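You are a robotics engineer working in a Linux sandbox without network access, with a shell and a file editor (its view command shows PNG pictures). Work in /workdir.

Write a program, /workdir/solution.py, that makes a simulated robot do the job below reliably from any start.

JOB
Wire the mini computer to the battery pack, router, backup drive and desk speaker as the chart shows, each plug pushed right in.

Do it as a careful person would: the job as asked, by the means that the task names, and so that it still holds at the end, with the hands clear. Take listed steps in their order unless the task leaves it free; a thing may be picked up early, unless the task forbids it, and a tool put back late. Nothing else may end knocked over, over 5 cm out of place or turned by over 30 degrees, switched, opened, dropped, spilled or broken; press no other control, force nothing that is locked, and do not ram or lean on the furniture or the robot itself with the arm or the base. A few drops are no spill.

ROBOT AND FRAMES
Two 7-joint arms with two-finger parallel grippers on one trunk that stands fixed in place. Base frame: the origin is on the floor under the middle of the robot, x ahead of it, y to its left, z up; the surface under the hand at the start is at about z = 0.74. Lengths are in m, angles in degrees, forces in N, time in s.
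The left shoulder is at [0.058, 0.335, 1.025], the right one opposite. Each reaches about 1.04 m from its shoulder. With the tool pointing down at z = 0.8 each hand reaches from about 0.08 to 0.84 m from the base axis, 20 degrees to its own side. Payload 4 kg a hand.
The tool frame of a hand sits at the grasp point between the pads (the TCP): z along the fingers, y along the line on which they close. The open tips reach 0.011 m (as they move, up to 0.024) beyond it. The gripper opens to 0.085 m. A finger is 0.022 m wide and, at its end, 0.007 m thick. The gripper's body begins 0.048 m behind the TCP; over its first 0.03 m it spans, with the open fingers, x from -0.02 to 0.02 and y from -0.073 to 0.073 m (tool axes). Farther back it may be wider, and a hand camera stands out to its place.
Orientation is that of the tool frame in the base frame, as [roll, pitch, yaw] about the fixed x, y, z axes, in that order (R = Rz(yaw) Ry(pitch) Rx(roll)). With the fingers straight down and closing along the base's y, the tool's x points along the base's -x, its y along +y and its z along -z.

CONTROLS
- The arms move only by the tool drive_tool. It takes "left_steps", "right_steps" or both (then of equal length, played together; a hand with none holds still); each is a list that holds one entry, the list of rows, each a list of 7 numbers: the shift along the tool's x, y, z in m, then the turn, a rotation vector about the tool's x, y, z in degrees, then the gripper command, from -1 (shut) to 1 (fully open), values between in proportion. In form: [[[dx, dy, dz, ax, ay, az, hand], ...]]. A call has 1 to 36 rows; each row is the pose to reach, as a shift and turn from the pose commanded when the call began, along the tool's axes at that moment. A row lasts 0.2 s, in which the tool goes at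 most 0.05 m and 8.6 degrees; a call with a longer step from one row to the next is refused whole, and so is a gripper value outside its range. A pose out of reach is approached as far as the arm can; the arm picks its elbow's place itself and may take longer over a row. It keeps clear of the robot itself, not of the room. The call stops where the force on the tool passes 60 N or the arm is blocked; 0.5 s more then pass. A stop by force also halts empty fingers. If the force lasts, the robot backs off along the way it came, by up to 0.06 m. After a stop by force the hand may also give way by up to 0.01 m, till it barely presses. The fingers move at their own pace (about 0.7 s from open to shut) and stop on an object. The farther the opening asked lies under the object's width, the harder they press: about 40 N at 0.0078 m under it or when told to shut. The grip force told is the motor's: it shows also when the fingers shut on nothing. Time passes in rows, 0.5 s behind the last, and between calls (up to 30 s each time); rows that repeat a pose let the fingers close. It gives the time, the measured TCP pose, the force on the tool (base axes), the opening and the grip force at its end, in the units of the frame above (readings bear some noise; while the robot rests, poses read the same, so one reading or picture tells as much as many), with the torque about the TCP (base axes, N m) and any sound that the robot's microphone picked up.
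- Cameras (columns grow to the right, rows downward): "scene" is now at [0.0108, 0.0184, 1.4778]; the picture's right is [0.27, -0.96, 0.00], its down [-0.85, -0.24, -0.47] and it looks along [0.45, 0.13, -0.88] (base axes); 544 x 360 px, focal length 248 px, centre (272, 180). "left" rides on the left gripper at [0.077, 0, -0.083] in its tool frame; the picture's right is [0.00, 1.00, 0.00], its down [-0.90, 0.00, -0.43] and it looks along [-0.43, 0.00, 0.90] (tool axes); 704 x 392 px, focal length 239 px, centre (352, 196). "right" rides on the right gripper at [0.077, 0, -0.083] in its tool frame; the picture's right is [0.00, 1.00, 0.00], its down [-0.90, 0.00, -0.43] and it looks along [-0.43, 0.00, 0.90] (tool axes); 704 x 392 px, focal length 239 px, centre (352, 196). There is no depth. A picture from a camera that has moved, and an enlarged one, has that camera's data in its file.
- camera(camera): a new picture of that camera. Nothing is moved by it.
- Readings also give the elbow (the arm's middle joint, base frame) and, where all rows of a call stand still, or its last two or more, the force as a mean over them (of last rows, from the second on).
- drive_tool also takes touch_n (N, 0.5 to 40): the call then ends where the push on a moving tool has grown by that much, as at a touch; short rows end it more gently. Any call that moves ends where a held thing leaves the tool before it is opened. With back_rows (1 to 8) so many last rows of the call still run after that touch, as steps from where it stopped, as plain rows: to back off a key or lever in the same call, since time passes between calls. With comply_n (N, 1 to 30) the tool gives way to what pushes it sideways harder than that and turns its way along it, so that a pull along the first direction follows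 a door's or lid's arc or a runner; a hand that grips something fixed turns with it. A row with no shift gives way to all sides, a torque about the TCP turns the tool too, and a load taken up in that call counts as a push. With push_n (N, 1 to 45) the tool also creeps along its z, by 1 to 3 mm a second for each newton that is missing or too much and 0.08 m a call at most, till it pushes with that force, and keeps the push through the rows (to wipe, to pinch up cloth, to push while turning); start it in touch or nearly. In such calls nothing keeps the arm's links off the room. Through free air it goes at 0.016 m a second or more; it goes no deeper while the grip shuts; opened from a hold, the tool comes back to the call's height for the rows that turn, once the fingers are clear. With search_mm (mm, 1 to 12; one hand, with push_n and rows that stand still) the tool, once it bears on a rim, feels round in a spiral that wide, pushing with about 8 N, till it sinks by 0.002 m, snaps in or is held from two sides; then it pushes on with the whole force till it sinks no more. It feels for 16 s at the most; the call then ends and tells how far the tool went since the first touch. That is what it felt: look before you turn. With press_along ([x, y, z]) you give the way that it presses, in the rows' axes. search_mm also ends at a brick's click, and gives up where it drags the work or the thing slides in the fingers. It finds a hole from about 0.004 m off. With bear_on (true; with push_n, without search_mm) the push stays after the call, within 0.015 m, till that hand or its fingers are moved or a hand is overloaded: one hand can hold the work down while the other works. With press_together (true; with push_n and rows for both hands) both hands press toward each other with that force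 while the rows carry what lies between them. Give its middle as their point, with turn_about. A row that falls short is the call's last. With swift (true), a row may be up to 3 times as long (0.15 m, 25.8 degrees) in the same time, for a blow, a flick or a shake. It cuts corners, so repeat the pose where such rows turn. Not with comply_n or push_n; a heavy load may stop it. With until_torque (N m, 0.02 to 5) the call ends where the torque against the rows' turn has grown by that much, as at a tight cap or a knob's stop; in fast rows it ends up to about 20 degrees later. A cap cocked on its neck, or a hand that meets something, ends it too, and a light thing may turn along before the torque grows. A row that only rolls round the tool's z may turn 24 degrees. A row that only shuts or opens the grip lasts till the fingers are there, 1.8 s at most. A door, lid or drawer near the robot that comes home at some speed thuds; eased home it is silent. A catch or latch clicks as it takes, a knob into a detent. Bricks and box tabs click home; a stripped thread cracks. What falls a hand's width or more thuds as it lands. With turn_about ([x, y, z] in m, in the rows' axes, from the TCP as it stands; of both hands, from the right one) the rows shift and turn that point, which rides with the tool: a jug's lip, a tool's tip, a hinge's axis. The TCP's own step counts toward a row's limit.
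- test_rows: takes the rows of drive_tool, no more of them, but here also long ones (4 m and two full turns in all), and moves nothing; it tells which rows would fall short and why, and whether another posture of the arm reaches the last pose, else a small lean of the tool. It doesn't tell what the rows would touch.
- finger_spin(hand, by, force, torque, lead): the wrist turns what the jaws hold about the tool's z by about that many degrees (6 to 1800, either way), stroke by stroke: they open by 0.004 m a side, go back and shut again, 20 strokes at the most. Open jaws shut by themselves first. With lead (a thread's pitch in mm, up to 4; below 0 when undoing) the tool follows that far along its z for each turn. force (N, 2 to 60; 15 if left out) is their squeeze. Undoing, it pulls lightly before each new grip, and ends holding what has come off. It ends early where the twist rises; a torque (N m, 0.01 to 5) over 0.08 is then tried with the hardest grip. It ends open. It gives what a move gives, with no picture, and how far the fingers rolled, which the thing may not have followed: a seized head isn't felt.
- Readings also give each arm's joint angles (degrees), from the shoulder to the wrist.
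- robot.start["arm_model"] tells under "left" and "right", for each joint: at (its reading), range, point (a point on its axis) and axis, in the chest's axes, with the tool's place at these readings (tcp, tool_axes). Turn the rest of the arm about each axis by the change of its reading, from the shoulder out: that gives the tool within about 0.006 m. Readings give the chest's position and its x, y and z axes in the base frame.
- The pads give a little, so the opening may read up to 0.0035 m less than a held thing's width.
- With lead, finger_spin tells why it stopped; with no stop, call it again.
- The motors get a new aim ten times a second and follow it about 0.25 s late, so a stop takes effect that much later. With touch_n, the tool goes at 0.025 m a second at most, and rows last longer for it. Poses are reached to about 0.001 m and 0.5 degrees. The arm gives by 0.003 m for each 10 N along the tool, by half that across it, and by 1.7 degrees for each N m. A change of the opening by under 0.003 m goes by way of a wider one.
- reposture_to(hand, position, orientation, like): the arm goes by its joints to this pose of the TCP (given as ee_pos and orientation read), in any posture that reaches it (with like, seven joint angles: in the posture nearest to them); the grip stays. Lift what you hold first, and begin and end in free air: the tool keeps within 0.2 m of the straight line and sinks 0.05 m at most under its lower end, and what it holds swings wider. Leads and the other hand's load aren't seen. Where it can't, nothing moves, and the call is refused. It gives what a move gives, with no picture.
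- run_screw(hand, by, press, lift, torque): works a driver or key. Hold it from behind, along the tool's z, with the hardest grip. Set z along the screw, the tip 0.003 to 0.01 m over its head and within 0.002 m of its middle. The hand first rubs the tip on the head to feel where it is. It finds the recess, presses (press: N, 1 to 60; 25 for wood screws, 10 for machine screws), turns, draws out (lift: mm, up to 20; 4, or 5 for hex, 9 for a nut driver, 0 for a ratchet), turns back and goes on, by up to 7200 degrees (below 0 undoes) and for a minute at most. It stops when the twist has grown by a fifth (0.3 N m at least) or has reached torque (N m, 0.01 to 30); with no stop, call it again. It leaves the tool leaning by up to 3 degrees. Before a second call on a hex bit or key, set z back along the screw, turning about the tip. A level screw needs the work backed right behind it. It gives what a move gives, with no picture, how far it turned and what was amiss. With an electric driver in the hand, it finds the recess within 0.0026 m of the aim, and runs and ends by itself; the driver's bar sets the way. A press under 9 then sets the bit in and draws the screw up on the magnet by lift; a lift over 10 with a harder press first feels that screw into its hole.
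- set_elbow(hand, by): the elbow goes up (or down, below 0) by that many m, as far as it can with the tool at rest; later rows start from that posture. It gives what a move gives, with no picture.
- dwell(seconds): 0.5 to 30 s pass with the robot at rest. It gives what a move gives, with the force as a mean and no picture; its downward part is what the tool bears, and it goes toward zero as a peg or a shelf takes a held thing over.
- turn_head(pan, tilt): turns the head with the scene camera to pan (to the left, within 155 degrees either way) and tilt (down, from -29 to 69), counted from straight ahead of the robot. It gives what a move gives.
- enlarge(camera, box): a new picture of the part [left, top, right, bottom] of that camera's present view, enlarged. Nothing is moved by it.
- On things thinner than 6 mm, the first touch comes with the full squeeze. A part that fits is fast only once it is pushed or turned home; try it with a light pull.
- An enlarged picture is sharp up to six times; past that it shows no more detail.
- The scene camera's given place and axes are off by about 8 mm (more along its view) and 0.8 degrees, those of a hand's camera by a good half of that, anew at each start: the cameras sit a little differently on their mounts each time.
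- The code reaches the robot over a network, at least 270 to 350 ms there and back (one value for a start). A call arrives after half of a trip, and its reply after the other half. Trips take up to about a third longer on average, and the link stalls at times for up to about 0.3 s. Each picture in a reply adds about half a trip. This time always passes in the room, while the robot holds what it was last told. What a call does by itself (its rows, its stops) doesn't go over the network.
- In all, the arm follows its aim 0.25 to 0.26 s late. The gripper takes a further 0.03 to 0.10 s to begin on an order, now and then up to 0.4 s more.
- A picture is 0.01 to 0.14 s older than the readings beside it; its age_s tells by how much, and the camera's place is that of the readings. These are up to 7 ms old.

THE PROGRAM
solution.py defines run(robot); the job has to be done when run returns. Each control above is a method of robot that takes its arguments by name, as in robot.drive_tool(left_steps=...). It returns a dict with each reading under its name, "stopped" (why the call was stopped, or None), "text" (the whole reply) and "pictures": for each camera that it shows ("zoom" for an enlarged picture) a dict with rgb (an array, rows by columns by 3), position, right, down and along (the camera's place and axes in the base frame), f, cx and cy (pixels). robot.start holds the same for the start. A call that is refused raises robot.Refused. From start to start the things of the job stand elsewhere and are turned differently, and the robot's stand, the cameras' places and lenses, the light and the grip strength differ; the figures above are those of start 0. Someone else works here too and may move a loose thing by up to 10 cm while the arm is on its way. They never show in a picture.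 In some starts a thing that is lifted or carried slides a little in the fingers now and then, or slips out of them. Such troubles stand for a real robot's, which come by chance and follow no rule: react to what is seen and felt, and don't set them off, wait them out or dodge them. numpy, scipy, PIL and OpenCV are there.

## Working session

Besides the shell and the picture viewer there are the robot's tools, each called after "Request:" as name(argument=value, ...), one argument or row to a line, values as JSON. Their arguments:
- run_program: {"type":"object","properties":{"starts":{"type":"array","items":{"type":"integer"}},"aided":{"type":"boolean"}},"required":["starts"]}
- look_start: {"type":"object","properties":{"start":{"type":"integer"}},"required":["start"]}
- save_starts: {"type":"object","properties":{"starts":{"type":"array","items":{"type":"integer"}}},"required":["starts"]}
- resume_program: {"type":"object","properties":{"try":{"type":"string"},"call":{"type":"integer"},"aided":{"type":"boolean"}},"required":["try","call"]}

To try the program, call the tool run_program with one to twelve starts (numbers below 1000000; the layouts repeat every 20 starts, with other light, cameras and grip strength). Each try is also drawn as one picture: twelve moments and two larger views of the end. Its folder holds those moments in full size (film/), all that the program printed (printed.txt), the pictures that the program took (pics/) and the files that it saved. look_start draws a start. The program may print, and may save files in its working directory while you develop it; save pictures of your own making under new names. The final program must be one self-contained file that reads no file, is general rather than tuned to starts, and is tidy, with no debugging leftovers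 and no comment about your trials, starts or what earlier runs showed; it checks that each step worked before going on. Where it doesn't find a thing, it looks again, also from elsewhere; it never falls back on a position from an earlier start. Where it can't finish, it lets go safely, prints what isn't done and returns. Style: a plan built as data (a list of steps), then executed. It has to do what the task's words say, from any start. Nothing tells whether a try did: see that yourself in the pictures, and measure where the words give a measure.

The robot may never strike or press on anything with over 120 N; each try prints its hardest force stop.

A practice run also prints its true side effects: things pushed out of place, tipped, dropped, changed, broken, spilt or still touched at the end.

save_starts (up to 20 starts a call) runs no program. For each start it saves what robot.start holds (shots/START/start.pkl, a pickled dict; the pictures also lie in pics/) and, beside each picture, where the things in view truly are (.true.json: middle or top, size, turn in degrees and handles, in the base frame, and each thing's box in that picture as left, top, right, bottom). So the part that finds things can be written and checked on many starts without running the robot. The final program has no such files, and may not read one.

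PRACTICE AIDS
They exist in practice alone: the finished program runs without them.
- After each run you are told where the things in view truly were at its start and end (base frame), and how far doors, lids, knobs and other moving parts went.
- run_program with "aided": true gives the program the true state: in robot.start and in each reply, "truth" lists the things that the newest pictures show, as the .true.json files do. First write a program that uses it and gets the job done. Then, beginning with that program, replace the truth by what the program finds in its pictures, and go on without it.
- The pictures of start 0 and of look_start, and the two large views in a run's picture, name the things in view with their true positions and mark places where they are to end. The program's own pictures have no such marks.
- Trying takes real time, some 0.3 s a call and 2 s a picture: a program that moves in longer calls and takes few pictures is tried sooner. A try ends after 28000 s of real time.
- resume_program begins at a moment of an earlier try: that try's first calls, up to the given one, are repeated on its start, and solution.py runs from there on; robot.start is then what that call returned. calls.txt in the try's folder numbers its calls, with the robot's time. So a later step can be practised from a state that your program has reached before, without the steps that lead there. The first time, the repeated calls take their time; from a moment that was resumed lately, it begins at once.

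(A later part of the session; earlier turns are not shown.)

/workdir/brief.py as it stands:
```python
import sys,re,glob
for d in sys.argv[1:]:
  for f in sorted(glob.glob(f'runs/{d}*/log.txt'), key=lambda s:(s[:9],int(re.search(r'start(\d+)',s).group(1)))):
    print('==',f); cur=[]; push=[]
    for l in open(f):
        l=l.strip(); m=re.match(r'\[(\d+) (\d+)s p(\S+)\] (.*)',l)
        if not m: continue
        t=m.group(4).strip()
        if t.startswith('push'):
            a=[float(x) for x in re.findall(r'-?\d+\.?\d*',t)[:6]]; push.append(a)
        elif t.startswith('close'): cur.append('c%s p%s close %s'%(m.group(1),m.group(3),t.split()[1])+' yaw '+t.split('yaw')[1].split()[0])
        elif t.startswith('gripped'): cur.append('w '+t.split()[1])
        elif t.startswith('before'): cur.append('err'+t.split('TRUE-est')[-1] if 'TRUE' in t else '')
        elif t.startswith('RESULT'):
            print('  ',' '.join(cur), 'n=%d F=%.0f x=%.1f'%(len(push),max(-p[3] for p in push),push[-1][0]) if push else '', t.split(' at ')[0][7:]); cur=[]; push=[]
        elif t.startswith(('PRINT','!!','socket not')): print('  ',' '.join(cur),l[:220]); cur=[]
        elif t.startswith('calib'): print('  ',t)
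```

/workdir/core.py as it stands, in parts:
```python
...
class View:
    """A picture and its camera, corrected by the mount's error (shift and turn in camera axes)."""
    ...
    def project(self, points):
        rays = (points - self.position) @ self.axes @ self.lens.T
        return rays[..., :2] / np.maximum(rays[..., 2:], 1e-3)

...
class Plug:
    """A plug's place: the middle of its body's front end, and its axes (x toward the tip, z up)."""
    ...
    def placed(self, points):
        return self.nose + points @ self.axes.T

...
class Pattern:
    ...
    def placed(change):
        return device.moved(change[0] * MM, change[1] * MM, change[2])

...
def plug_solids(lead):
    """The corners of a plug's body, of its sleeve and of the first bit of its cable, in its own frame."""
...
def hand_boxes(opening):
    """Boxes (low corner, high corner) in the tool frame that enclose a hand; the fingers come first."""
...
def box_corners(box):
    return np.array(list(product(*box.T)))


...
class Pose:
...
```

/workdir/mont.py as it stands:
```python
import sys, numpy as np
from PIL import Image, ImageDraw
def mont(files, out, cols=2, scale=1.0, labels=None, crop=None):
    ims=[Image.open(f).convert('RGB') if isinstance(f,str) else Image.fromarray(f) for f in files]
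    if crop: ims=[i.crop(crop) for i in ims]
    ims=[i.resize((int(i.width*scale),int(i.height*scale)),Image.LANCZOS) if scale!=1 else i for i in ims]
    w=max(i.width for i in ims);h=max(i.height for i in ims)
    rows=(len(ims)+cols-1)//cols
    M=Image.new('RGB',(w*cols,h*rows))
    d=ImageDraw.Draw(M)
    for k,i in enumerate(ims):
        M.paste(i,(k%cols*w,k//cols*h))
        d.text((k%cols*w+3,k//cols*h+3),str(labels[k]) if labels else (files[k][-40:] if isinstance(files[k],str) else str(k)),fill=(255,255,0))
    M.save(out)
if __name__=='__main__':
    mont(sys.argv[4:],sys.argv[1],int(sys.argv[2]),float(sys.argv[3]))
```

```bash
cd /workdir; python3 brief.py 010_start | cut -c1-170
```

```text
== runs/010_start0/log.txt
   calibrated right 19 0.0798 [  1.3   2.4   2.1   4.9 -10.9  -3.9] (575.1 -24.6 1.4)
   calibrated left 19 0.0877 [ 5.8 -0.2  1.6 -0.5 -1.4  4. ] (575.3 -24.5 1.8)
   c29 p12 close 0.904 yaw -36.7 w 0.0121 err [-0.9  0.3  0.5] yaw 0.5 tilt 90 n=6 F=12 x=9.8 battery pack OUT True
   c57 p20 close 0.968 yaw -15.9 w 0.0122 err [-0.8 -0.1 -0.3] yaw 0.0 tilt 90 n=6 F=10 x=9.4 mini computer POWER True
   c89 p28 close 0.976 yaw 6.2 w 0.0152 err [-0.7 -0.2 -0.1] yaw 0.5 tilt 90 n=7 F=10 x=12.9 mini computer NET True
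   c119 p36 close 0.76 yaw 4.4 w 0.015 err [-0.9  0.4  0.3] yaw -0.0 tilt 90 n=8 F=11 x=17.1 router LAN True
   c149 p44 close 0.948 yaw -6.1 w 0.0168 err [-0.2  0.3  0.9] yaw 0.3 tilt 89 n=6 F=12 x=9.8 mini computer USB True
   c179 p52 close 0.994 yaw 16.2 w 0.0175 err [-0.6 -0.3  0.8] yaw 0.2 tilt 90 n=6 F=11 x=10.3 backup drive USB True
   c210 p60 close 0.973 yaw -11.3 w 0.0106 err [1.1 0.  0.1] yaw 0.6 tilt 91 n=7 F=11 x=13.7 desk speaker AUX True
   c242 p68 close 0.998 yaw 29.9 w 0 [245 399s p68] PRINT TROUBLE the grip is not on the plug alone
   c253 p71 close 0.811 yaw 35.2 w 0 [257 419s p71] PRINT TROUBLE the grip is not on the plug alone
   c265 p74 close 0.799 yaw 36.5 w 0 [268 438s p74] PRINT TROUBLE the grip is not on the plug alone
    [271 445s p74] PRINT seated 7
== runs/010_start2/log.txt
   calibrated right 20 0.105 [-0.6  4.5  4.5 11.4  1.5 -3.8] (686.6 29.7 0.1)
   calibrated left 20 0.055 [ 3.  -1.4  5.9 -2.6 -0.9 -5.3] (686.4 30.2 0.1)
   c29 p12 close 0.962 yaw 17.3 w 0.012 err [-1.1  0.2  0.5] yaw 0.2 tilt 90 n=6 F=10 x=9.6 battery pack OUT True
   c56 p20 close 0.921 yaw 8.5 w 0.0123 err [-1.1 -0.   0.7] yaw 0.6 tilt 90 n=7 F=12 x=11.2 mini computer POWER True
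   c85 p28 close 0.995 yaw 1.1 w 0.0148 err [0.1 0.1 1. ] yaw -0.2 tilt 90 n=7 F=12 x=13.1 mini computer NET True
   c117 p36 close 0.997 yaw -15.4 w 0.0152 err [-1.   0.2 -0.1] yaw 0.0 tilt 90 n=7 F=11 x=14.4 router LAN True
   c147 p44 close 0.988 yaw -0.7 w 0.0171 err [-0.5 -0.3  0.3] yaw -0.3 tilt 90 n=6 F=10 x=8.5 mini computer USB True
   c179 p52 close 0.996 yaw -1.5 w 0.0169 err [-0.4 -0.2  0.4] yaw 0.2 tilt 90 n=6 F=11 x=9.6 backup drive USB True
   c210 p60 close 0.987 yaw 14.0 w 0.0107 err [ 0.1 -0.1  0.2] yaw -0.2 tilt 90 n=7 F=10 x=13.8 desk speaker AUX True
   c241 p68 close 0.957 yaw 30.1 w 0.0109 err [-0.2  0.6  0.7] yaw 0.2 tilt 90 n=7 F=10 x=13.5 mini computer AUDIO True
    [267 435s p73] PRINT seated 8
== runs/010_start4/log.txt
   calibrated right 20 0.0644 [-2.2 -0.3  3.8 -1.4  3.8  2.4] (531.4 -71.4 1.0)
   calibrated left 18 0.0489 [-4.  -2.3  1.8 10.1 -3.3  2.5] (531.7 -71.6 1.1)
   c30 p12 close 0.958 yaw 5.2 w 0.0121 err [-0.6  0.2 -0.2] yaw 0.0 tilt 90 n=6 F=9 x=11.1 battery pack OUT True
   c62 p20 close 0.956 yaw -48.0 w 0.012 err [-0.6  0.2 -0.4] yaw -0.4 tilt 90 n=6 F=10 x=10.2 mini computer POWER True
   c93 p28 close 0.822 yaw 14.9 w 0.0151 err [-0.7 -0.8  0.9] yaw -0.5 tilt 90 n=8 F=10 x=16.3 router LAN True
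   c126 p36 close 0.995 yaw 14.1 w 0.0146 err [-0.2  0.2  0.6] yaw 0.2 tilt 90 n=7 F=11 x=13.3 mini computer NET True
   c156 p44 close 0.947 yaw 5.7 w 0.0171 err [-0.4  0.1 -0.3] yaw 0.9 tilt 90 n=6 F=12 x=9.9 mini computer USB True
   c189 p52 close 0.967 yaw -6.1 w 0.0173 err [ 0.1 -0.1  0.1] yaw -0.2 tilt 90 n=6 F=12 x=9.1 backup drive USB True
   c221 p60 close 0.996 yaw 2.4 w 0.0107 err [-0.4  0.4  0.6] yaw -0.6 tilt 91 n=7 F=9 x=13.3 desk speaker AUX True
   c253 p68 close 0.994 yaw 0.7 w 0.011 err [1.2 0.4 0.2] yaw -0.2 tilt 91 n=7 F=10 x=13.5 mini computer AUDIO True
    [276 450s p73] PRINT seated 8
== runs/010_start6/log.txt
   calibrated right 20 0.0335 [-1.6 -0.4  6.8 -5.5 -3.7  3.9] (586.4 -70.1 0.2)
   calibrated left 20 0.0715 [-0.4  4.3  7.   2.7  1.3 -6.1] (585.8 -69.7 0.0)
   c30 p12 close 0.931 yaw 7.4 w 0.012 err [-0.   0.4  0.7] yaw 0.3 tilt 90 n=7 F=12 x=11.4 battery pack OUT True
   c61 p20 close 0.936 yaw -39.0 w 0.0122 err [0.3 0.1 0.7] yaw -0.3 tilt 90 n=6 F=10 x=10.0 mini computer POWER True
   c93 p28 close 0.985 yaw -12.6 w 0.0149 err [0.2 0.4 0.6] yaw -0.4 tilt 90 n=11 F=11 x=25.6 router LAN True
   c129 p36 close 0.969 yaw -10.4 w 0.0153 err [0.3 0.2 0.2] yaw -0.5 tilt 90 n=7 F=11 x=12.9 mini computer NET True
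   c160 p44 close 0.71 yaw 2.1 w 0.017 err [ 0.3  0.3 -0.3] yaw -0.2 tilt 90 n=6 F=13 x=9.0 mini computer USB True
   c190 p52 close 0.963 yaw 8.9 w 0.0175 err [ 1.7 -0.1  0.4] yaw -0.4 tilt 90 n=6 F=12 x=8.6 backup drive USB True
   c221 p60 close 0.983 yaw 13.4 w 0.0107 err [0.2 0.1 0.2] yaw 0.6 tilt 90 n=7 F=10 x=14.5 desk speaker AUX True
   c253 p68 close 0.964 yaw 39.7 w 0.0107 err [ 0.6 -0.4  0.8] yaw 0.2 tilt 91 n=7 F=9 x=14.1 mini computer AUDIO True
    [276 444s p73] PRINT seated 8
== runs/010_start9/log.txt
   calibrated right 19 0.11 [-7.8 -3.1  3.  -7.   0.1 -4.5] (519.5 -68.8 0.1)
   calibrated left 20 0.0696 [ 0.5  3.4  7.2  4.3  9.4 -0.1] (520.2 -67.9 0.1)
   c29 p12 close 0.973 yaw -15.6 w 0.0119 err [-0.6  0.3 -0.2] yaw 0.2 tilt 90 n=7 F=12 x=11.2 battery pack OUT True
   c59 p20 close 0.951 yaw -4.8 w 0.0119 err [-0.5  0.2  0.4] yaw -0.2 tilt 90 n=6 F=10 x=11.0 mini computer POWER True
   c90 p28 close 0.799 yaw -3.3 w 0.015 err [-2.6  0.3  0. ] yaw -0.0 tilt 90 n=8 F=10 x=16.0 mini computer NET True
   c120 p36 close 0.993 yaw -3.5 w 0.0147 err [-0.1  0.1  0. ] yaw 0.4 tilt 90 n=9 F=10 x=19.0 router LAN True
   c155 p44 close 0.998 yaw 30.4 w 0.0168 err [-0.2 -0.3 -0.4] yaw -0.3 tilt 90 n=6 F=10 x=10.5 mini computer USB True
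   c183 p52 close 0.971 yaw 27.2 w 0.0168 err [-0.1  0.7 -0.4] yaw -0.4 tilt 90 n=6 F=10 x=8.9 backup drive USB True
   c212 p60 close 0.999 yaw 31.0 w 0.0107 err [1.3 0.3 0.5] yaw 0.3 tilt 90 [221 365s p63] socket not seen
    n=7 F=10 x=13.8 desk speaker AUX True
   c244 p68 close 0.984 yaw 42.4 w 0.0107 err [ 1.3 -0.3 -0.3] yaw 1.3 tilt 91 n=8 F=11 x=14.6 mini computer AUDIO True
    [270 444s p73] PRINT seated 8
== runs/010_start10/log.txt
   calibrated right 20 0.108 [ 3.6  0.6  0.8 -2.3 -1.2 -0.5] (671.4 -70.1 2.7)
   calibrated left 20 0.101 [ 0.2  4.2 -0.3 -2.5 -0.2  2.1] (671.2 -70.2 2.8)
   c30 p12 close 0.968 yaw 11.2 w 0.012 err [-0.2  0.  -0.3] yaw 0.7 tilt 91 n=6 F=10 x=9.4 battery pack OUT True
   c58 p20 close 0.939 yaw 9.4 w 0.012 err [ 0.1 -0.3  0. ] yaw -0.1 tilt 90 n=7 F=12 x=11.2 mini computer POWER True
   c89 p28 close 0.996 yaw 15.1 w 0.0153 err [0.3 0.2 0.2] yaw 0.3 tilt 90 n=7 F=9 x=13.2 mini computer NET True
   c117 p36 close 0.866 yaw 13.1 w 0.0153 err [6.3 0.4 2.3] yaw -0.6 tilt 94 [125 220s p39] socket not seen
    n=8 F=9 x=16.1 router LAN True
   c150 p44 close 0.996 yaw -13.9 w 0.0172 err [ 1.3 -0.4 -0.2] yaw 0.2 tilt 90 n=6 F=11 x=9.9 mini computer USB True
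   c182 p52 close 0.996 yaw -16.2 w 0.0169 err [ 0.1 -0.4  0.3] yaw -0.8 tilt 90 n=6 F=10 x=10.9 backup drive USB True
   c213 p60 close 0.948 yaw 36.1 w 0.0108 err [1.1 0.1 0.4] yaw -0.4 tilt 90 n=7 F=8 x=13.6 desk speaker AUX True
   c247 p68 close 0.934 yaw 36.2 w 0.0112 err [ 3.4 -0.6 -0.2] yaw 1.4 tilt 81 n=14 F=30 x=28.3 mini computer AUDIO False
   c285 p76 close 0.971 yaw 41.4 w 0.0109 err [ 1.3  0.4 -0.4] yaw -0.3 tilt 90 n=7 F=11 x=14.6 mini computer AUDIO True
    [311 506s p81] PRINT seated 8
== runs/010_start16/log.txt
   calibrated right 20 0.0361 [ 2.2 -2.8 -3.2 -1.4  5.  -1.1] (631.0 20.8 -3.5)
   calibrated left 20 0.0455 [-0.9  1.3  2.  -5.8  1.7  5.8] (630.9 20.2 -3.5)
   c29 p12 close 0.963 yaw -4.8 w 0.0117 err [-1.6  0.2  0. ] yaw -0.1 tilt 90 n=6 F=10 x=11.2 battery pack OUT True
   c58 p20 close 0.941 yaw -45.6 w 0.0118 err [-1.7  0.1  0. ] yaw -0.3 tilt 90 n=7 F=12 x=11.8 mini computer POWER True
   c89 p28 close 0.814 yaw -1.4 w 0.0149 err [-2.1 -0.3 -0.2] yaw 0.0 tilt 90 n=8 F=11 x=16.7 router LAN True
   c119 p36 close 1 yaw -1.1 w 0.0148 err [0.1 0.4 0.7] yaw 0.6 tilt 90 n=7 F=12 x=13.6 mini computer NET True
   c151 p44 close 0.996 yaw 30.6 w 0.0171 err [-1.6 -0.1  0. ] yaw 0.7 tilt 90 n=6 F=11 x=9.8 backup drive USB True
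   c181 p52 close 0.871 yaw 30.3 w 0.0165 err [-1.2  0.3  0.1] yaw 0.2 tilt 90 n=6 F=12 x=9.4 mini computer USB True
   c214 p60 close 0.924 yaw 23.1 w 0.011 err [-0.5  0.3  0.2] yaw 0.2 tilt 91 n=8 F=13 x=14.7 desk speaker AUX True
   c246 p68 close 0.966 yaw 40.7 w 0.0107 err [-0.8 -0.6 -0.1] yaw 0.7 tilt 90 n=7 F=11 x=14.1 mini computer AUDIO True
    [272 457s p73] PRINT seated 8
== runs/010_start19/log.txt
   calibrated right 19 0.0852 [ 2.6  0.4 -7.4  0.1 -3.   1.6] (517.9 37.4 -2.0)
   calibrated left 18 0.0506 [ 0.6 -1.2  1.7 -8.1 -0.3 -3.3] (517.3 37.1 -1.8)
   c29 p12 close 0.944 yaw 19.3 w 0.0119 err [-1.7 -0.1  0.1] yaw -0.4 tilt 90 n=7 F=12 x=11.7 battery pack OUT True
   c57 p20 close 0.959 yaw -19.4 w 0.0119 err [-1.5 -0.2 -0.1] yaw 0.1 tilt 90 n=7 F=12 x=11.8 mini computer POWER True
   c88 p28 close 0.807 yaw 0.2 w 0.0149 err [-3.3  0.4  0.2] yaw -0.1 tilt 90 n=7 F=9 x=14.6 mini computer NET True
   c120 p36 close 0.989 yaw 3.5 w 0.0146 err [-0.8  0.3 -0.1] yaw -0.2 tilt 90 n=7 F=9 x=13.6 router LAN True
   c153 p44 close 0.993 yaw -17.0 w 0.0169 err [-1.9 -0.2  0.2] yaw 0.4 tilt 90 n=5 F=10 x=8.5 backup drive USB True
   c184 p52 close 0.983 yaw -3.8 w 0.0172 err [-0.5 -0.1  0.3] yaw -0.2 tilt 91 n=6 F=12 x=9.3 mini computer USB True
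   c214 p60 close 0.995 yaw -15.3 [215 357s p60] PRINT TROUBLE the right arm fell short of its aim
   c223 p63 close 0.995 yaw -15.3 [224 372s p63] PRINT TROUBLE the right arm fell short of its aim
   c232 p66 close 0.995 yaw -15.4 [233 386s p66] PRINT TROUBLE the right arm fell short of its aim
   c241 p69 close 0.996 yaw -15.3 [242 401s p69] PRINT TROUBLE the right arm fell short of its aim
    [245 406s p69] PRINT seated 6
```

```bash
cd /workdir; cat > show.py <<'E'
import sys,pickle,numpy as np,cv2
from core import *
from mont import mont
def load(run): return pickle.load(open(f'runs/{run}/data.pkl','rb'))
def vw(e): 
    P=Pose(e['pos'],e['axes'])
    return View(e['pic'],e['mount'],[P.placed(box_corners(b)) for b in hand_boxes(e['width'])[:8]])
def over(e,plugs=None,col=(255,255,0)):
    v=vw(e); im=np.ascontiguousarray(v.rgb.copy())
    for p in (plugs if plugs is not None else [Plug(*q) for q in e['plugs']]):
        for c in plug_solids(p.lead)[:2]:
            h=cv2.convexHull(v.project(p.placed(c)).round().astype(np.int32)); cv2.polylines(im,[h],True,col,1)
    return im
if __name__=='__main__':
    ims=[];lab=[]
    for a in sys.argv[3:]:
        run,ks=a.split(':'); D=load(run)
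        for k in ks.split(','): ims.append(over(D[int(k)])); lab.append(f"{run} p{k} {D[int(k)]['caller']}")
    mont(ims,'v/s.png',int(sys.argv[1]),float(sys.argv[2]),lab)
E
python3 show.py 3 0.7 010_start0:66,67,68,71 010_start10:36,37,39,70,71; grep -n "p68\|p71" runs/010_start0/log.txt | cut -c1-200; grep "p3[6-9]\]\|p40\]\|p6[89]\]\|p7[0-4]\]" runs/010_start10/log.txt | cut -c1-200
```

```text
148:[242 393s p68] close 0.998 at [ 495.5 -182.6  745.5] yaw 29.9 pitch 0.0 TRUE-est [ 0.4 -1.6  0.5] yaw 0.1 tilt 90
149:[244 398s p68] touch [ 1.4 -0.2  9.5] [ 0.2 -0.1  1.5]
150:[245 399s p68] gripped 0 [ 0.2 -0.8  2.4]
151:[245 399s p68] PRINT TROUBLE the grip is not on the plug alone
155:[253 412s p71] close 0.811 at [ 494.2 -184.   745.5] yaw 35.2 pitch 0.0 TRUE-est [ 3.  -1.9  0.5] yaw -0.2 tilt 90
156:[256 417s p71] touch [1.5 0.3 9.2] [0.  0.5 0.6]
157:[257 419s p71] gripped 0 [-0.5 -1.   2.8]
158:[257 419s p71] PRINT TROUBLE the grip is not on the plug alone
[117 207s p36] close 0.866 at [561.4  45.5 746.5] yaw 13.1 pitch 0.0 TRUE-est [ 0.4 -1.1 -0.5] yaw -0.1 tilt 90
[119 212s p36] touch [ 0.7 -0.8  0.3] [1.5 0.  1.9]
[120 214s p36] gripped 0.0153 [0.7 0.6 2.4]
[121 214s p37] grasped 0.0153 at [561.5  45.1 746.5] yaw 13.4 pitch 0.0 TRUE-est [5.7 0.1 2.5] yaw -0.4 tilt 94
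[123 217s p38] carried 0.0153 at [600.6 103.8 806.5] yaw 3.1 pitch -0.1 TRUE-est [ 5.4 -0.2  2.5] yaw -0.1 tilt 94
[125 220s p39] before 0.0153 at [630.8 105.1 780.7] yaw 3.6 pitch -0.1 TRUE-est [6.3 0.4 2.3] yaw -0.6 tilt 94
[125 220s p39] socket not seen
[130 226s p39]   push [-1.9  0.   0.1] [0. 0. 0.] 
[131 228s p39]   push [-0.5 -1.2  0.3] [-1.3  0.4  0.5] 
[132 230s p39]   push [ 2.8 -0.2  0.1] [-1.6  1.4  0.6] 
[133 231s p39]   push [ 6.1 -1.  -0.7] [-1.6  0.6  1. ] 
[134 233s p39]   push [ 9.1 -0.6 -1.3] [-2.2  1.9  0.2] 
[135 235s p39]   push [10.9  1.2 -2. ] [-5.4  3.2 -1. ] 
[136 236s p39]   push [13.9  1.3 -1.9] [-6.7  3.  -0.7] 
[137 238s p39]   push [16.1  1.3 -2.4] [-9.1  3.9  1.7] heard: snap
[138 238s p40] in 0.0153 at [666.4 109.  777.5] yaw 3.6 pitch -0.7 TRUE-est [ 5.6 -0.4  1.6] yaw 0.4 tilt 92
[247 402s p68] close 0.934 at [ 549.8 -258.7  745.5] yaw 36.2 pitch 0.0 TRUE-est [ 0.6 -0.8  0.5] yaw -0.2 tilt 90
[250 408s p68] touch [ 0.6 -0.1 -0.1] [-0.5 -0.5  1.3]
[251 410s p68] gripped 0.0112 [-0.5  0.4  4.1]
[252 410s p69] grasped 0.0112 at [ 549.7 -258.5  745.5] yaw 36.4 pitch -0.0 TRUE-est [ 3.4 -0.5  0.5] yaw -2.4 tilt 85
[254 414s p70] carried 0.0112 at [ 592.6 -114.1  804.6] yaw 2.8 pitch -0.4 TRUE-est [ 4.9 -0.2  0.4] yaw 2.2 tilt 81
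[256 416s p71] before 0.0112 at [ 628.1 -112.6  781.2] yaw 2.6 pitch 0.2 TRUE-est [ 3.4 -0.6 -0.2] yaw 1.4 tilt 81
[256 416s p71] socket shift [-1.  -0.3  0. ]
[260 422s p71]   push [-3.1  0.1  0.2] [0. 0. 0.] 
[261 424s p71]   push [-0.6  0.6  0. ] [-2.1  0.1  0.2] 
[262 426s p71]   push [-0.2  0.4  0.2] [-9.1 -0.4  2.4] 
[263 427s p71]   push [-0.1  0.5 -0.2] [-13.2  -1.7   3.7] 
[264 429s p71]   push [ 5.3 -0.   0.3] [-12.4  -1.8   1.7] 
[265 430s p71]   push [ 8.4 -0.1  0.7] [-12.9  -1.9   2.5] 
[266 432s p71]   push [ 9.1 -0.4  1.3] [-16.8  -1.5   3.7] 
[267 434s p71]   push [ 9.5 -0.   1.5] [-21.7  -2.8   4.5] 
[268 435s p71]   push [10.8  0.3  1.1] [-25.1  -2.7   4.7] 
[269 437s p71]   push [17.3 -0.3  5.4] [-23.5  -2.9   8.1] 
[270 439s p71]   push [22.7 -0.7  9.5] [-20.8  -2.5  11.1] 
[271 440s p71]   push [27.7 -0.9 13. ] [-17.3  -0.9  12.6] 
[272 442s p71]   push [28.  -0.9 13.1] [-23.   -2.1  12.5] 
[273 444s p71]   push [28.3 -0.8 13.2] [-29.6  -4.2  13.5] 
[274 444s p72] in 0.0108 at [ 672.5 -111.3  793. ] yaw 3.1 pitch -1.6 TRUE-est [-9.1 -0.3  0.8] yaw 24.9 tilt 42
[279 451s p73] located mini computer 0.388 (677.6 -70.8 4.8)
[279 451s p73] RESULT mini computer AUDIO False at [ 666.5 -111.9  780. ] yaw 4.8 pitch 0.0 TRUE-est [-10.9   1.6 -34. ] yaw 36.2 tilt 90
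[281 456s p74] loose audio [((0.98), ([ 656., -111.]), 41), ((0.55), ([ 606., -161.]), -132), ((0.47), ([ 638., -410.]), -12), ((0.47), ([ 499., -314.]), -79), ((0.46), ([ 582., -183.]), 29), ((0.42),
```

View /workdir/v/s.png

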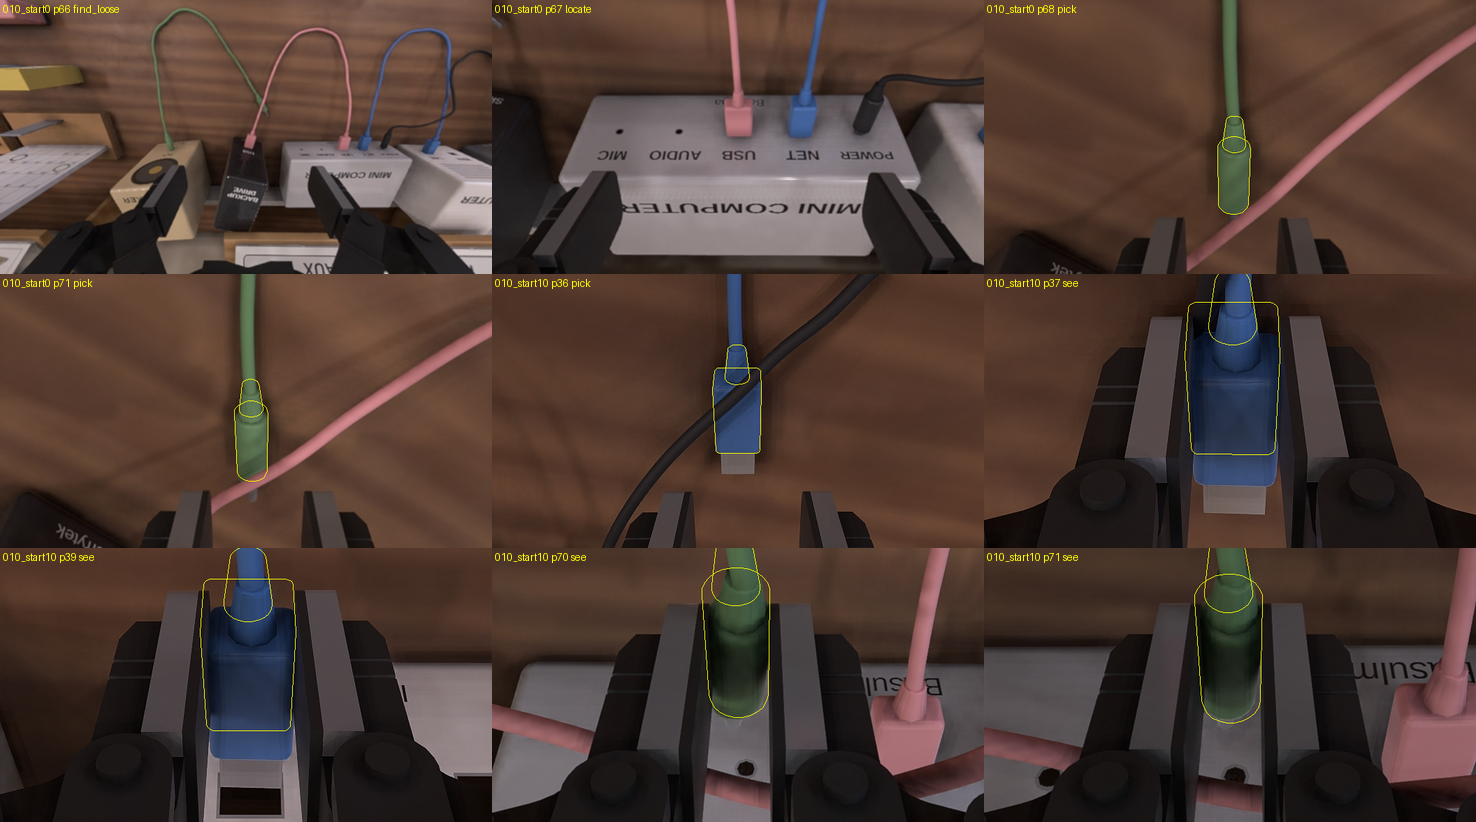

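Request:
run_program(
  starts=[5,7,8,11,12,13,14,15,17,18],
  aided=true,
)

```text
start 5: the program ran to its end; ended at 462 s after 276 calls; force stops 0; side effects: none; picture: runs/011_start5/film.png
truly, at the start (base frame, m): power lead middle [0.462, 0.295, 0.742]; power plug middle [0.59, 0.271, 0.746], turned -119.0 degrees; power plug middle [0.551, 0.201, 0.746], turned -119.0 degrees; network lead middle [0.465, -0.004, 0.743]; network plug middle [0.549, 0.097, 0.746], turned -57.0 degrees; network plug middle [0.592, 0.03, 0.746], turned -57.0 degrees; data lead middle [0.451, -0.142, 0.742]; data plug middle [0.567, -0.082, 0.745], turned -81.0 degrees; data plug middle [0.58, -0.161, 0.745], turned -81.0 degrees; audio lead middle [0.402, -0.265, 0.742]; audio plug middle [0.525, -0.217, 0.745], turned -86.0 degrees; audio plug middle [0.53, -0.296, 0.745], turned -86.0 degrees; router middle [0.739, 0.193, 0.805], turned -92.0 degrees; battery pack middle [0.72, 0.324, 0.797], turned -83.0 degrees; mini computer middle [0.739, -0.01, 0.779], turned -90.0 degrees; wiring chart middle [0.882, -0.023, 1.033], turned -89.0 degrees
truly, at the end (base frame, m): power lead middle [0.548, 0.171, 0.759]; power plug middle [0.649, 0.289, 0.78], turned -82.0 degrees; power plug middle [0.673, 0.068, 0.78], turned -91.0 degrees; network lead middle [0.508, -0.002, 0.748]; network plug middle [0.549, 0.098, 0.746], turned -62.0 degrees; network plug middle [0.666, 0.025, 0.778], turned -82.0 degrees; data lead middle [0.555, -0.102, 0.759]; data plug middle [0.673, -0.012, 0.78], turned -90.0 degrees; data plug middle [0.669, -0.199, 0.78], turned -97.0 degrees; audio lead middle [0.562, -0.195, 0.762]; audio plug middle [0.676, -0.052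, 0.78], turned -90.0 degrees; audio plug middle [0.651, -0.345, 0.78], turned -91.0 degrees; note pack middle [0.542, -0.55, 0.785], turned -90.0 degrees; felt wiper middle [0.452, -0.6, 0.765], turned -90.0 degrees; tab pack middle [0.542, -0.65, 0.785], turned -90.0 degrees; desk calendar middle [0.687, -0.595, 0.85], turned -90.0 degrees
TROUBLE the plug is no longer where it was seen
TROUBLE the plug is no longer where it was seen
TROUBLE the plug is no longer where it was seen
seated 6

start 7: the program ran to its end; ended at 446 s after 267 calls; force stops 0; side effects: none; picture: runs/011_start7/film.png
truly, at the start (base frame, m): power lead middle [0.4, 0.233, 0.742]; power plug middle [0.526, 0.202, 0.746], turned -122.0 degrees; power plug middle [0.484, 0.134, 0.746], turned -122.0 degrees; network lead middle [0.332, -0.029, 0.743]; network plug middle [0.457, 0.013, 0.746], turned -89.0 degrees; network plug middle [0.458, -0.067, 0.746], turned -89.0 degrees; data lead middle [0.343, -0.238, 0.742]; data plug middle [0.455, -0.173, 0.745], turned -78.0 degrees; data plug middle [0.472, -0.251, 0.745], turned -78.0 degrees; audio lead middle [0.357, -0.414, 0.742]; audio plug middle [0.484, -0.376, 0.745], turned -91.0 degrees; audio plug middle [0.483, -0.455, 0.745], turned -91.0 degrees; router middle [0.63, 0.085, 0.805], turned -75.0 degrees; desk speaker middle [0.638, -0.424, 0.815], turned -82.0 degrees; backup drive middle [0.62, -0.303, 0.81], turned -93.0 degrees; battery pack middle [0.636, 0.229, 0.797], turned -91.0 degrees
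truly, at the end (base frame, m): power lead middle [0.448, 0.087, 0.758]; power plug middle [0.562, 0.205, 0.78], turned -91.0 degrees; power plug middle [0.553, -0.043, 0.779], turned -94.0 degrees; network lead middle [0.442, -0.031, 0.758]; network plug middle [0.572, 0.039, 0.779], turned -75.0 degrees; network plug middle [0.556, -0.084, 0.78], turned -92.0 degrees; data lead middle [0.431, -0.208, 0.759]; data plug middle [0.553, -0.124, 0.78], turned -91.0 degrees; data plug middle [0.545, -0.299, 0.78], turned -93.0 degrees; audio lead middle [0.454, -0.305, 0.762]; audio plug middle [0.553, -0.164, 0.78], turned -91.0 degrees; audio plug middle [0.566, -0.434, 0.78], turned -82.0 degrees; desk calendar middle [0.587, -0.695, 0.85], turned -90.0 degrees; note pack middle [0.442, -0.65, 0.785], turned -90.0 degrees; basket divider middle [0.527, -0.695, 0.788], turned 0.0 degrees; tab pack middle [0.442, -0.75, 0.785], turned -90.0 degrees
seated 8

start 8: the program ran to its end; ended at 451 s after 272 calls; force stops 0; side effects: none; picture: runs/011_start8/film.png
truly, at the start (base frame, m): power lead middle [0.461, 0.38, 0.741]; power plug middle [0.587, 0.347, 0.746], turned -123.0 degrees; power plug middle [0.543, 0.28, 0.746], turned -123.0 degrees; network lead middle [0.363, 0.088, 0.743]; network plug middle [0.495, 0.088, 0.746], turned -108.0 degrees; network plug middle [0.471, 0.011, 0.746], turned -108.0 degrees; data lead middle [0.391, -0.106, 0.742]; data plug middle [0.506, -0.045, 0.745], turned -80.0 degrees; data plug middle [0.519, -0.124, 0.745], turned -80.0 degrees; audio lead middle [0.349, -0.285, 0.742]; audio plug middle [0.468, -0.227, 0.745], turned -81.0 degrees; audio plug middle [0.48, -0.306, 0.745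], turned -81.0 degrees; router middle [0.684, 0.19, 0.805], turned -84.0 degrees; desk speaker middle [0.68, -0.348, 0.815], turned -98.0 degrees; backup drive middle [0.676, -0.224, 0.81], turned -109.0 degrees; battery pack middle [0.691, 0.319, 0.797], turned -90.0 degrees
truly, at the end (base frame, m): power lead middle [0.501, 0.184, 0.759]; power plug middle [0.617, 0.294, 0.78], turned -90.0 degrees; power plug middle [0.609, 0.068, 0.78], turned -95.0 degrees; network lead middle [0.491, 0.09, 0.759]; network plug middle [0.619, 0.154, 0.78], turned -84.0 degrees; network plug middle [0.608, 0.027, 0.78], turned -95.0 degrees; data lead middle [0.489, -0.093, 0.759]; data plug middle [0.603, -0.013, 0.78], turned -94.0 degrees; data plug middle [0.606, -0.2, 0.78], turned -108.0 degrees; audio lead middle [0.501, -0.191, 0.761]; audio plug middle [0.602, -0.053, 0.78], turned -94.0 degrees; audio plug middle [0.608, -0.339, 0.78], turned -97.0 degrees; note pack middle [0.492, -0.55, 0.785], turned -90.0 degrees; desk calendar middle [0.637, -0.595, 0.85], turned -90.0 degrees; felt wiper middle [0.402, -0.6, 0.765], turned -90.0 degrees; tab pack middle [0.492, -0.65, 0.785], turned -90.0 degrees
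seated 8

start 11: the program ran to its end; ended at 442 s after 263 calls; force stops 0; side effects: none; picture: runs/011_start11/film.png
truly, at the start (base frame, m): power lead middle [0.304, 0.31, 0.742]; power plug middle [0.432, 0.336, 0.746], turned -96.0 degrees; power plug middle [0.423, 0.257, 0.746], turned -96.0 degrees; network lead middle [0.332, 0.129, 0.743]; network plug middle [0.451, 0.186, 0.746], turned -82.0 degrees; network plug middle [0.462, 0.107, 0.746], turned -82.0 degrees; data lead middle [0.328, -0.048, 0.742]; data plug middle [0.457, -0.069, 0.745], turned -118.0 degrees; data plug middle [0.42, -0.14, 0.745], turned -118.0 degrees; audio lead middle [0.314, -0.318, 0.742]; audio plug middle [0.422, -0.242, 0.745], turned -73.0 degrees; audio plug middle [0.446, -0.319, 0.745], turned -73.0 degrees; backup drive middle [0.578, -0.198, 0.81], turned -92.0 degrees; router middle [0.585, 0.192, 0.805], turned -91.0 degrees; desk speaker middle [0.576, -0.357, 0.815], turned -99.0 degrees; battery pack middle [0.597, 0.325, 0.797], turned -90.0 degrees
truly, at the end (base frame, m): power lead middle [0.403, 0.168, 0.761]; power plug middle [0.521, 0.3, 0.78], turned -90.0 degrees; power plug middle [0.499, 0.062, 0.78], turned -85.0 degrees; network lead middle [0.395, 0.121, 0.759]; network plug middle [0.516, 0.164, 0.78], turned -91.0 degrees; network plug middle [0.505, 0.023, 0.78], turned -87.0 degrees; data lead middle [0.388, -0.106, 0.758]; data plug middle [0.507, -0.017, 0.779], turned -84.0 degrees; data plug middle [0.503, -0.196, 0.78], turned -92.0 degrees; audio lead middle [0.402, -0.199, 0.762]; audio plug middle [0.512, -0.057, 0.78], turned -84.0 degrees; audio plug middle [0.503, -0.346, 0.78], turned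 -99.0 degrees; desk calendar middle [0.537, -0.595, 0.85], turned -90.0 degrees; note pack middle [0.392, -0.55, 0.785], turned -90.0 degrees; basket divider middle [0.477, -0.595, 0.788], turned 0.0 degrees; desk speaker middle [0.576, -0.357, 0.815], turned -99.0 degrees
seated 8

start 12: the program ran to its end; ended at 453 s after 278 calls; force stops 0; side effects: none; picture: runs/011_start12/film.png
truly, at the start (base frame, m): power lead middle [0.381, 0.209, 0.742]; power plug middle [0.503, 0.252, 0.746], turned -89.0 degrees; power plug middle [0.505, 0.172, 0.746], turned -89.0 degrees; network lead middle [0.373, -0.021, 0.743]; network plug middle [0.501, 0.009, 0.746], turned -94.0 degrees; network plug middle [0.496, -0.071, 0.746], turned -94.0 degrees; data lead middle [0.358, -0.128, 0.742]; data plug middle [0.488, -0.123, 0.745], turned -106.0 degrees; data plug middle [0.466, -0.2, 0.745], turned -106.0 degrees; audio lead middle [0.262, -0.299, 0.74]; audio plug middle [0.376, -0.233, 0.745], turned -78.0 degrees; audio plug middle [0.393, -0.311, 0.745], turned -78.0 degrees; router middle [0.625, 0.117, 0.805], turned -95.0 degrees; backup drive middle [0.633, -0.272, 0.81], turned -99.0 degrees; desk speaker middle [0.634, -0.385, 0.815], turned -88.0 degrees; wiring chart middle [0.781, -0.07, 1.033], turned -90.0 degrees
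truly, at the end (base frame, m): power lead middle [0.476, 0.135, 0.77]; power plug middle [0.572, 0.239, 0.78], turned -89.0 degrees; power plug middle [0.572, 0.011, 0.78], turned -91.0 degrees; network lead middle [0.451, 0.03, 0.759]; network plug middle [0.574, 0.091, 0.78], turned -92.0 degrees; network plug middle [0.575, -0.03, 0.78], turned -90.0 degrees; data lead middle [0.451, -0.156, 0.759]; data plug middle [0.572, -0.07, 0.78], turned -89.0 degrees; data plug middle [0.563, -0.259, 0.78], turned -99.0 degrees; audio lead middle [0.463, -0.248, 0.762]; audio plug middle [0.575, -0.11, 0.78], turned -90.0 degrees; audio plug middle [0.562, -0.387, 0.78], turned -89.0 degrees; desk calendar middle [0.587, -0.645, 0.85], turned -90.0 degrees; note pack middle [0.442, -0.6, 0.785], turned -90.0 degrees; basket divider middle [0.527, -0.645, 0.788], turned 0.0 degrees; tab pack middle [0.442, -0.7, 0.785], turned -90.0 degrees
seated 8

start 13: the program ran to its end; ended at 543 s after 316 calls; force stops 0; side effects: none; picture: runs/011_start13/film.png
truly, at the start (base frame, m): power lead middle [0.396, 0.251, 0.742]; power plug middle [0.526, 0.26, 0.746], turned -104.0 degrees; power plug middle [0.506, 0.182, 0.746], turned -104.0 degrees; network lead middle [0.449, 0.044, 0.743]; network plug middle [0.57, 0.095, 0.746], turned -85.0 degrees; network plug middle [0.578, 0.015, 0.746], turned -85.0 degrees; data lead middle [0.449, -0.112, 0.742]; data plug middle [0.576, -0.087, 0.745], turned -97.0 degrees; data plug middle [0.567, -0.167, 0.745], turned -97.0 degrees; audio lead middle [0.409, -0.351, 0.742]; audio plug middle [0.499, -0.255, 0.745], turned -61.0 degrees; audio plug middle [0.538, -0.325, 0.745], turned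 -61.0 degrees; desk speaker middle [0.679, -0.332, 0.815], turned -84.0 degrees; backup drive middle [0.692, -0.203, 0.81], turned -104.0 degrees; note pack middle [0.492, -0.55, 0.785], turned -90.0 degrees; router middle [0.697, 0.185, 0.805], turned -90.0 degrees
truly, at the end (base frame, m): power lead middle [0.511, 0.173, 0.761]; power plug middle [0.621, 0.294, 0.78], turned -88.0 degrees; power plug middle [0.621, 0.051, 0.78], turned -91.0 degrees; network lead middle [0.503, 0.081, 0.759]; network plug middle [0.625, 0.159, 0.78], turned -90.0 degrees; network plug middle [0.624, 0.011, 0.78], turned -90.0 degrees; data lead middle [0.502, -0.101, 0.759]; data plug middle [0.622, -0.029, 0.78], turned -89.0 degrees; data plug middle [0.62, -0.186, 0.78], turned -103.0 degrees; audio lead middle [0.51, -0.206, 0.761]; audio plug middle [0.624, -0.069, 0.78], turned -89.0 degrees; audio plug middle [0.608, -0.34, 0.78], turned -84.0 degrees; note pack middle [0.492, -0.55, 0.785], turned -90.0 degrees; desk calendar middle [0.637, -0.595, 0.85], turned -90.0 degrees; felt wiper middle [0.402, -0.6, 0.765], turned -90.0 degrees; tab pack middle [0.492, -0.65, 0.785], turned -90.0 degrees
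TROUBLE the right arm was stopped: stopped in row 8 (right hand): the held thing left the tool; the commanded pose is now the measured one
seated 8

start 14: the program ran to its end; ended at 449 s after 272 calls; force stops 0; side effects: none; picture: runs/011_start14/film.png
truly, at the start (base frame, m): power lead middle [0.451, 0.187, 0.742]; power plug middle [0.537, 0.284, 0.746], turned -60.0 degrees; power plug middle [0.578, 0.215, 0.746], turned -60.0 degrees; network lead middle [0.438, -0.041, 0.743]; network plug middle [0.531, 0.053, 0.746], turned -63.0 degrees; network plug middle [0.568, -0.018, 0.746], turned -63.0 degrees; data lead middle [0.476, -0.176, 0.742]; data plug middle [0.56, -0.076, 0.745], turned -58.0 degrees; data plug middle [0.602, -0.144, 0.745], turned -58.0 degrees; audio lead middle [0.486, -0.326, 0.742]; audio plug middle [0.616, -0.349, 0.745], turned -118.0 degrees; audio plug middle [0.579, -0.42, 0.745], turned -118.0 degrees; router middle [0.733, 0.127, 0.805], turned -85.0 degrees; battery pack middle [0.725, 0.278, 0.797], turned -90.0 degrees; backup drive middle [0.745, -0.256, 0.81], turned -88.0 degrees; desk speaker middle [0.746, -0.367, 0.815], turned -91.0 degrees
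truly, at the end (base frame, m): power lead middle [0.571, 0.141, 0.766]; power plug middle [0.65, 0.253, 0.779], turned -90.0 degrees; power plug middle [0.67, 0.008, 0.78], turned -92.0 degrees; network lead middle [0.549, 0.024, 0.759]; network plug middle [0.672, 0.092, 0.78], turned -84.0 degrees; network plug middle [0.672, -0.032, 0.78], turned -91.0 degrees; data lead middle [0.554, -0.165, 0.759]; data plug middle [0.67, -0.072, 0.78], turned -91.0 degrees; data plug middle [0.67, -0.259, 0.78], turned -88.0 degrees; audio lead middle [0.563, -0.239, 0.759]; audio plug middle [0.672, -0.112, 0.78], turned -90.0 degrees; audio plug middle [0.673, -0.366, 0.78], turned -91.0 degrees; note pack middle [0.542, -0.6, 0.785], turned -90.0 degrees; felt wiper middle [0.452, -0.65, 0.765], turned -90.0 degrees; desk calendar middle [0.687, -0.645, 0.85], turned -90.0 degrees; tab pack middle [0.542, -0.7, 0.785], turned -90.0 degrees
seated 8

start 15: the program ran to its end; ended at 451 s after 264 calls; force stops 0; side effects: none; picture: runs/011_start15/film.png
truly, at the start (base frame, m): power lead middle [0.295, 0.314, 0.742]; power plug middle [0.413, 0.368, 0.746], turned -83.0 degrees; power plug middle [0.422, 0.289, 0.746], turned -83.0 degrees; network lead middle [0.344, 0.133, 0.743]; network plug middle [0.467, 0.181, 0.746], turned -86.0 degrees; network plug middle [0.472, 0.101, 0.746], turned -86.0 degrees; data lead middle [0.323, -0.046, 0.742]; data plug middle [0.41, 0.051, 0.745], turned -60.0 degrees; data plug middle [0.45, -0.019, 0.745], turned -60.0 degrees; audio lead middle [0.334, -0.341, 0.742]; audio plug middle [0.429, -0.249, 0.745], turned -64.0 degrees; audio plug middle [0.465, -0.321, 0.745], turned -64.0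 degrees; router middle [0.572, 0.222, 0.805], turned -90.0 degrees; backup drive middle [0.567, -0.134, 0.81], turned -86.0 degrees; desk speaker middle [0.594, -0.266, 0.815], turned -92.0 degrees; battery pack middle [0.594, 0.359, 0.797], turned -93.0 degrees
truly, at the end (base frame, m): power lead middle [0.405, 0.231, 0.759]; power plug middle [0.517, 0.338, 0.78], turned -93.0 degrees; power plug middle [0.514, 0.117, 0.78], turned -90.0 degrees; network lead middle [0.388, 0.141, 0.758]; network plug middle [0.505, 0.194, 0.78], turned -89.0 degrees; network plug middle [0.517, 0.077, 0.78], turned -91.0 degrees; data lead middle [0.386, -0.046, 0.759]; data plug middle [0.513, 0.037, 0.78], turned -90.0 degrees; data plug middle [0.493, -0.138, 0.78], turned -86.0 degrees; audio lead middle [0.408, -0.133, 0.762]; audio plug middle [0.514, -0.003, 0.78], turned -91.0 degrees; audio plug middle [0.521, -0.262, 0.78], turned -92.0 degrees; desk calendar middle [0.537, -0.545, 0.85], turned -90.0 degrees; basket divider middle [0.477, -0.545, 0.788], turned 0.0 degrees; note pack middle [0.392, -0.5, 0.785], turned -90.0 degrees; tab pack middle [0.392, -0.6, 0.785], turned -90.0 degrees
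seated 8

start 17: the program ran to its end; ended at 469 s after 277 calls; force stops 0; side effects: none; picture: runs/011_start17/film.png
truly, at the start (base frame, m): power lead middle [0.367, 0.188, 0.742]; power plug middle [0.464, 0.276, 0.746], turned -64.0 degrees; power plug middle [0.496, 0.203, 0.746], turned -71.0 degrees; network lead middle [0.351, 0.074, 0.743]; network plug middle [0.471, 0.11, 0.746], turned -91.0 degrees; network plug middle [0.482, 0.036, 0.746], turned -96.0 degrees; data lead middle [0.376, -0.133, 0.742]; data plug middle [0.467, -0.04, 0.745], turned -62.0 degrees; data plug middle [0.504, -0.111, 0.745], turned -62.0 degrees; audio lead middle [0.295, -0.348, 0.742]; audio plug middle [0.406, -0.276, 0.745], turned -74.0 degrees; audio plug middle [0.427, -0.352, 0.745], turned -74.0 degrees; backup drive middle [0.637, -0.272, 0.81], turned -96.0 degrees; desk speaker middle [0.624, -0.39, 0.815], turned -82.0 degrees; router middle [0.633, 0.138, 0.805], turned -87.0 degrees; mini computer middle [0.627, -0.072, 0.779], turned -94.0 degrees
truly, at the end (base frame, m): power lead middle [0.517, 0.07, 0.779]; power plug middle [0.557, 0.237, 0.78], turned -88.0 degrees; power plug middle [0.572, 0.001, 0.779], turned -81.0 degrees; network lead middle [0.45, 0.041, 0.76]; network plug middle [0.572, 0.106, 0.78], turned -86.0 degrees; network plug middle [0.571, -0.034, 0.781], turned -98.0 degrees; data lead middle [0.45, -0.163, 0.759]; data plug middle [0.57, -0.076, 0.78], turned -91.0 degrees; data plug middle [0.562, -0.265, 0.78], turned -96.0 degrees; audio lead middle [0.459, -0.257, 0.762]; audio plug middle [0.571, -0.116, 0.78], turned -93.0 degrees; audio plug middle [0.552, -0.4, 0.78], turned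 -82.0 degrees; desk calendar middle [0.587, -0.645, 0.85], turned -90.0 degrees; note pack middle [0.442, -0.6, 0.785], turned -90.0 degrees; basket divider middle [0.527, -0.645, 0.788], turned 0.0 degrees; tab pack middle [0.442, -0.7, 0.785], turned -90.0 degrees
seated 8

start 18: the program ran to its end; ended at 465 s after 272 calls; force stops 0; side effects: none; picture: runs/011_start18/film.png
truly, at the start (base frame, m): power lead middle [0.333, 0.268, 0.742]; power plug middle [0.456, 0.226, 0.746], turned -127.0 degrees; power plug middle [0.409, 0.162, 0.746], turned -127.0 degrees; network lead middle [0.385, 0.062, 0.743]; network plug middle [0.511, 0.099, 0.746], turned -91.0 degrees; network plug middle [0.509, 0.019, 0.746], turned -91.0 degrees; data lead middle [0.356, -0.14, 0.742]; data plug middle [0.464, -0.068, 0.745], turned -74.0 degrees; data plug middle [0.486, -0.145, 0.745], turned -74.0 degrees; audio lead middle [0.282, -0.318, 0.742]; audio plug middle [0.402, -0.261, 0.745], turned -82.0 degrees; audio plug middle [0.413, -0.34, 0.745], turned -82.0 degrees; backup drive middle [0.643, -0.248, 0.81], turned -99.0 degrees; desk speaker middle [0.628, -0.392, 0.815], turned -86.0 degrees; router middle [0.635, 0.136, 0.805], turned -85.0 degrees; battery pack middle [0.63, 0.279, 0.797], turned -86.0 degrees
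truly, at the end (base frame, m): power lead middle [0.477, 0.097, 0.774]; power plug middle [0.558, 0.249, 0.78], turned -85.0 degrees; power plug middle [0.555, 0.019, 0.779], turned -90.0 degrees; network lead middle [0.443, 0.038, 0.758]; network plug middle [0.572, 0.101, 0.78], turned -84.0 degrees; network plug middle [0.559, -0.022, 0.78], turned -87.0 degrees; data lead middle [0.446, -0.146, 0.759]; data plug middle [0.558, -0.062, 0.78], turned -88.0 degrees; data plug middle [0.569, -0.237, 0.78], turned -99.0 degrees; audio lead middle [0.457, -0.251, 0.761]; audio plug middle [0.56, -0.102, 0.78], turned -88.0 degrees; audio plug middle [0.555, -0.397, 0.78], turned -86.0 degrees; desk calendar middle [0.587, -0.645, 0.85], turned -90.0 degrees; note pack middle [0.442, -0.6, 0.785], turned -90.0 degrees; basket divider middle [0.527, -0.645, 0.788], turned 0.0 degrees; tab pack middle [0.442, -0.7, 0.785], turned -90.0 degrees
seated 8
```

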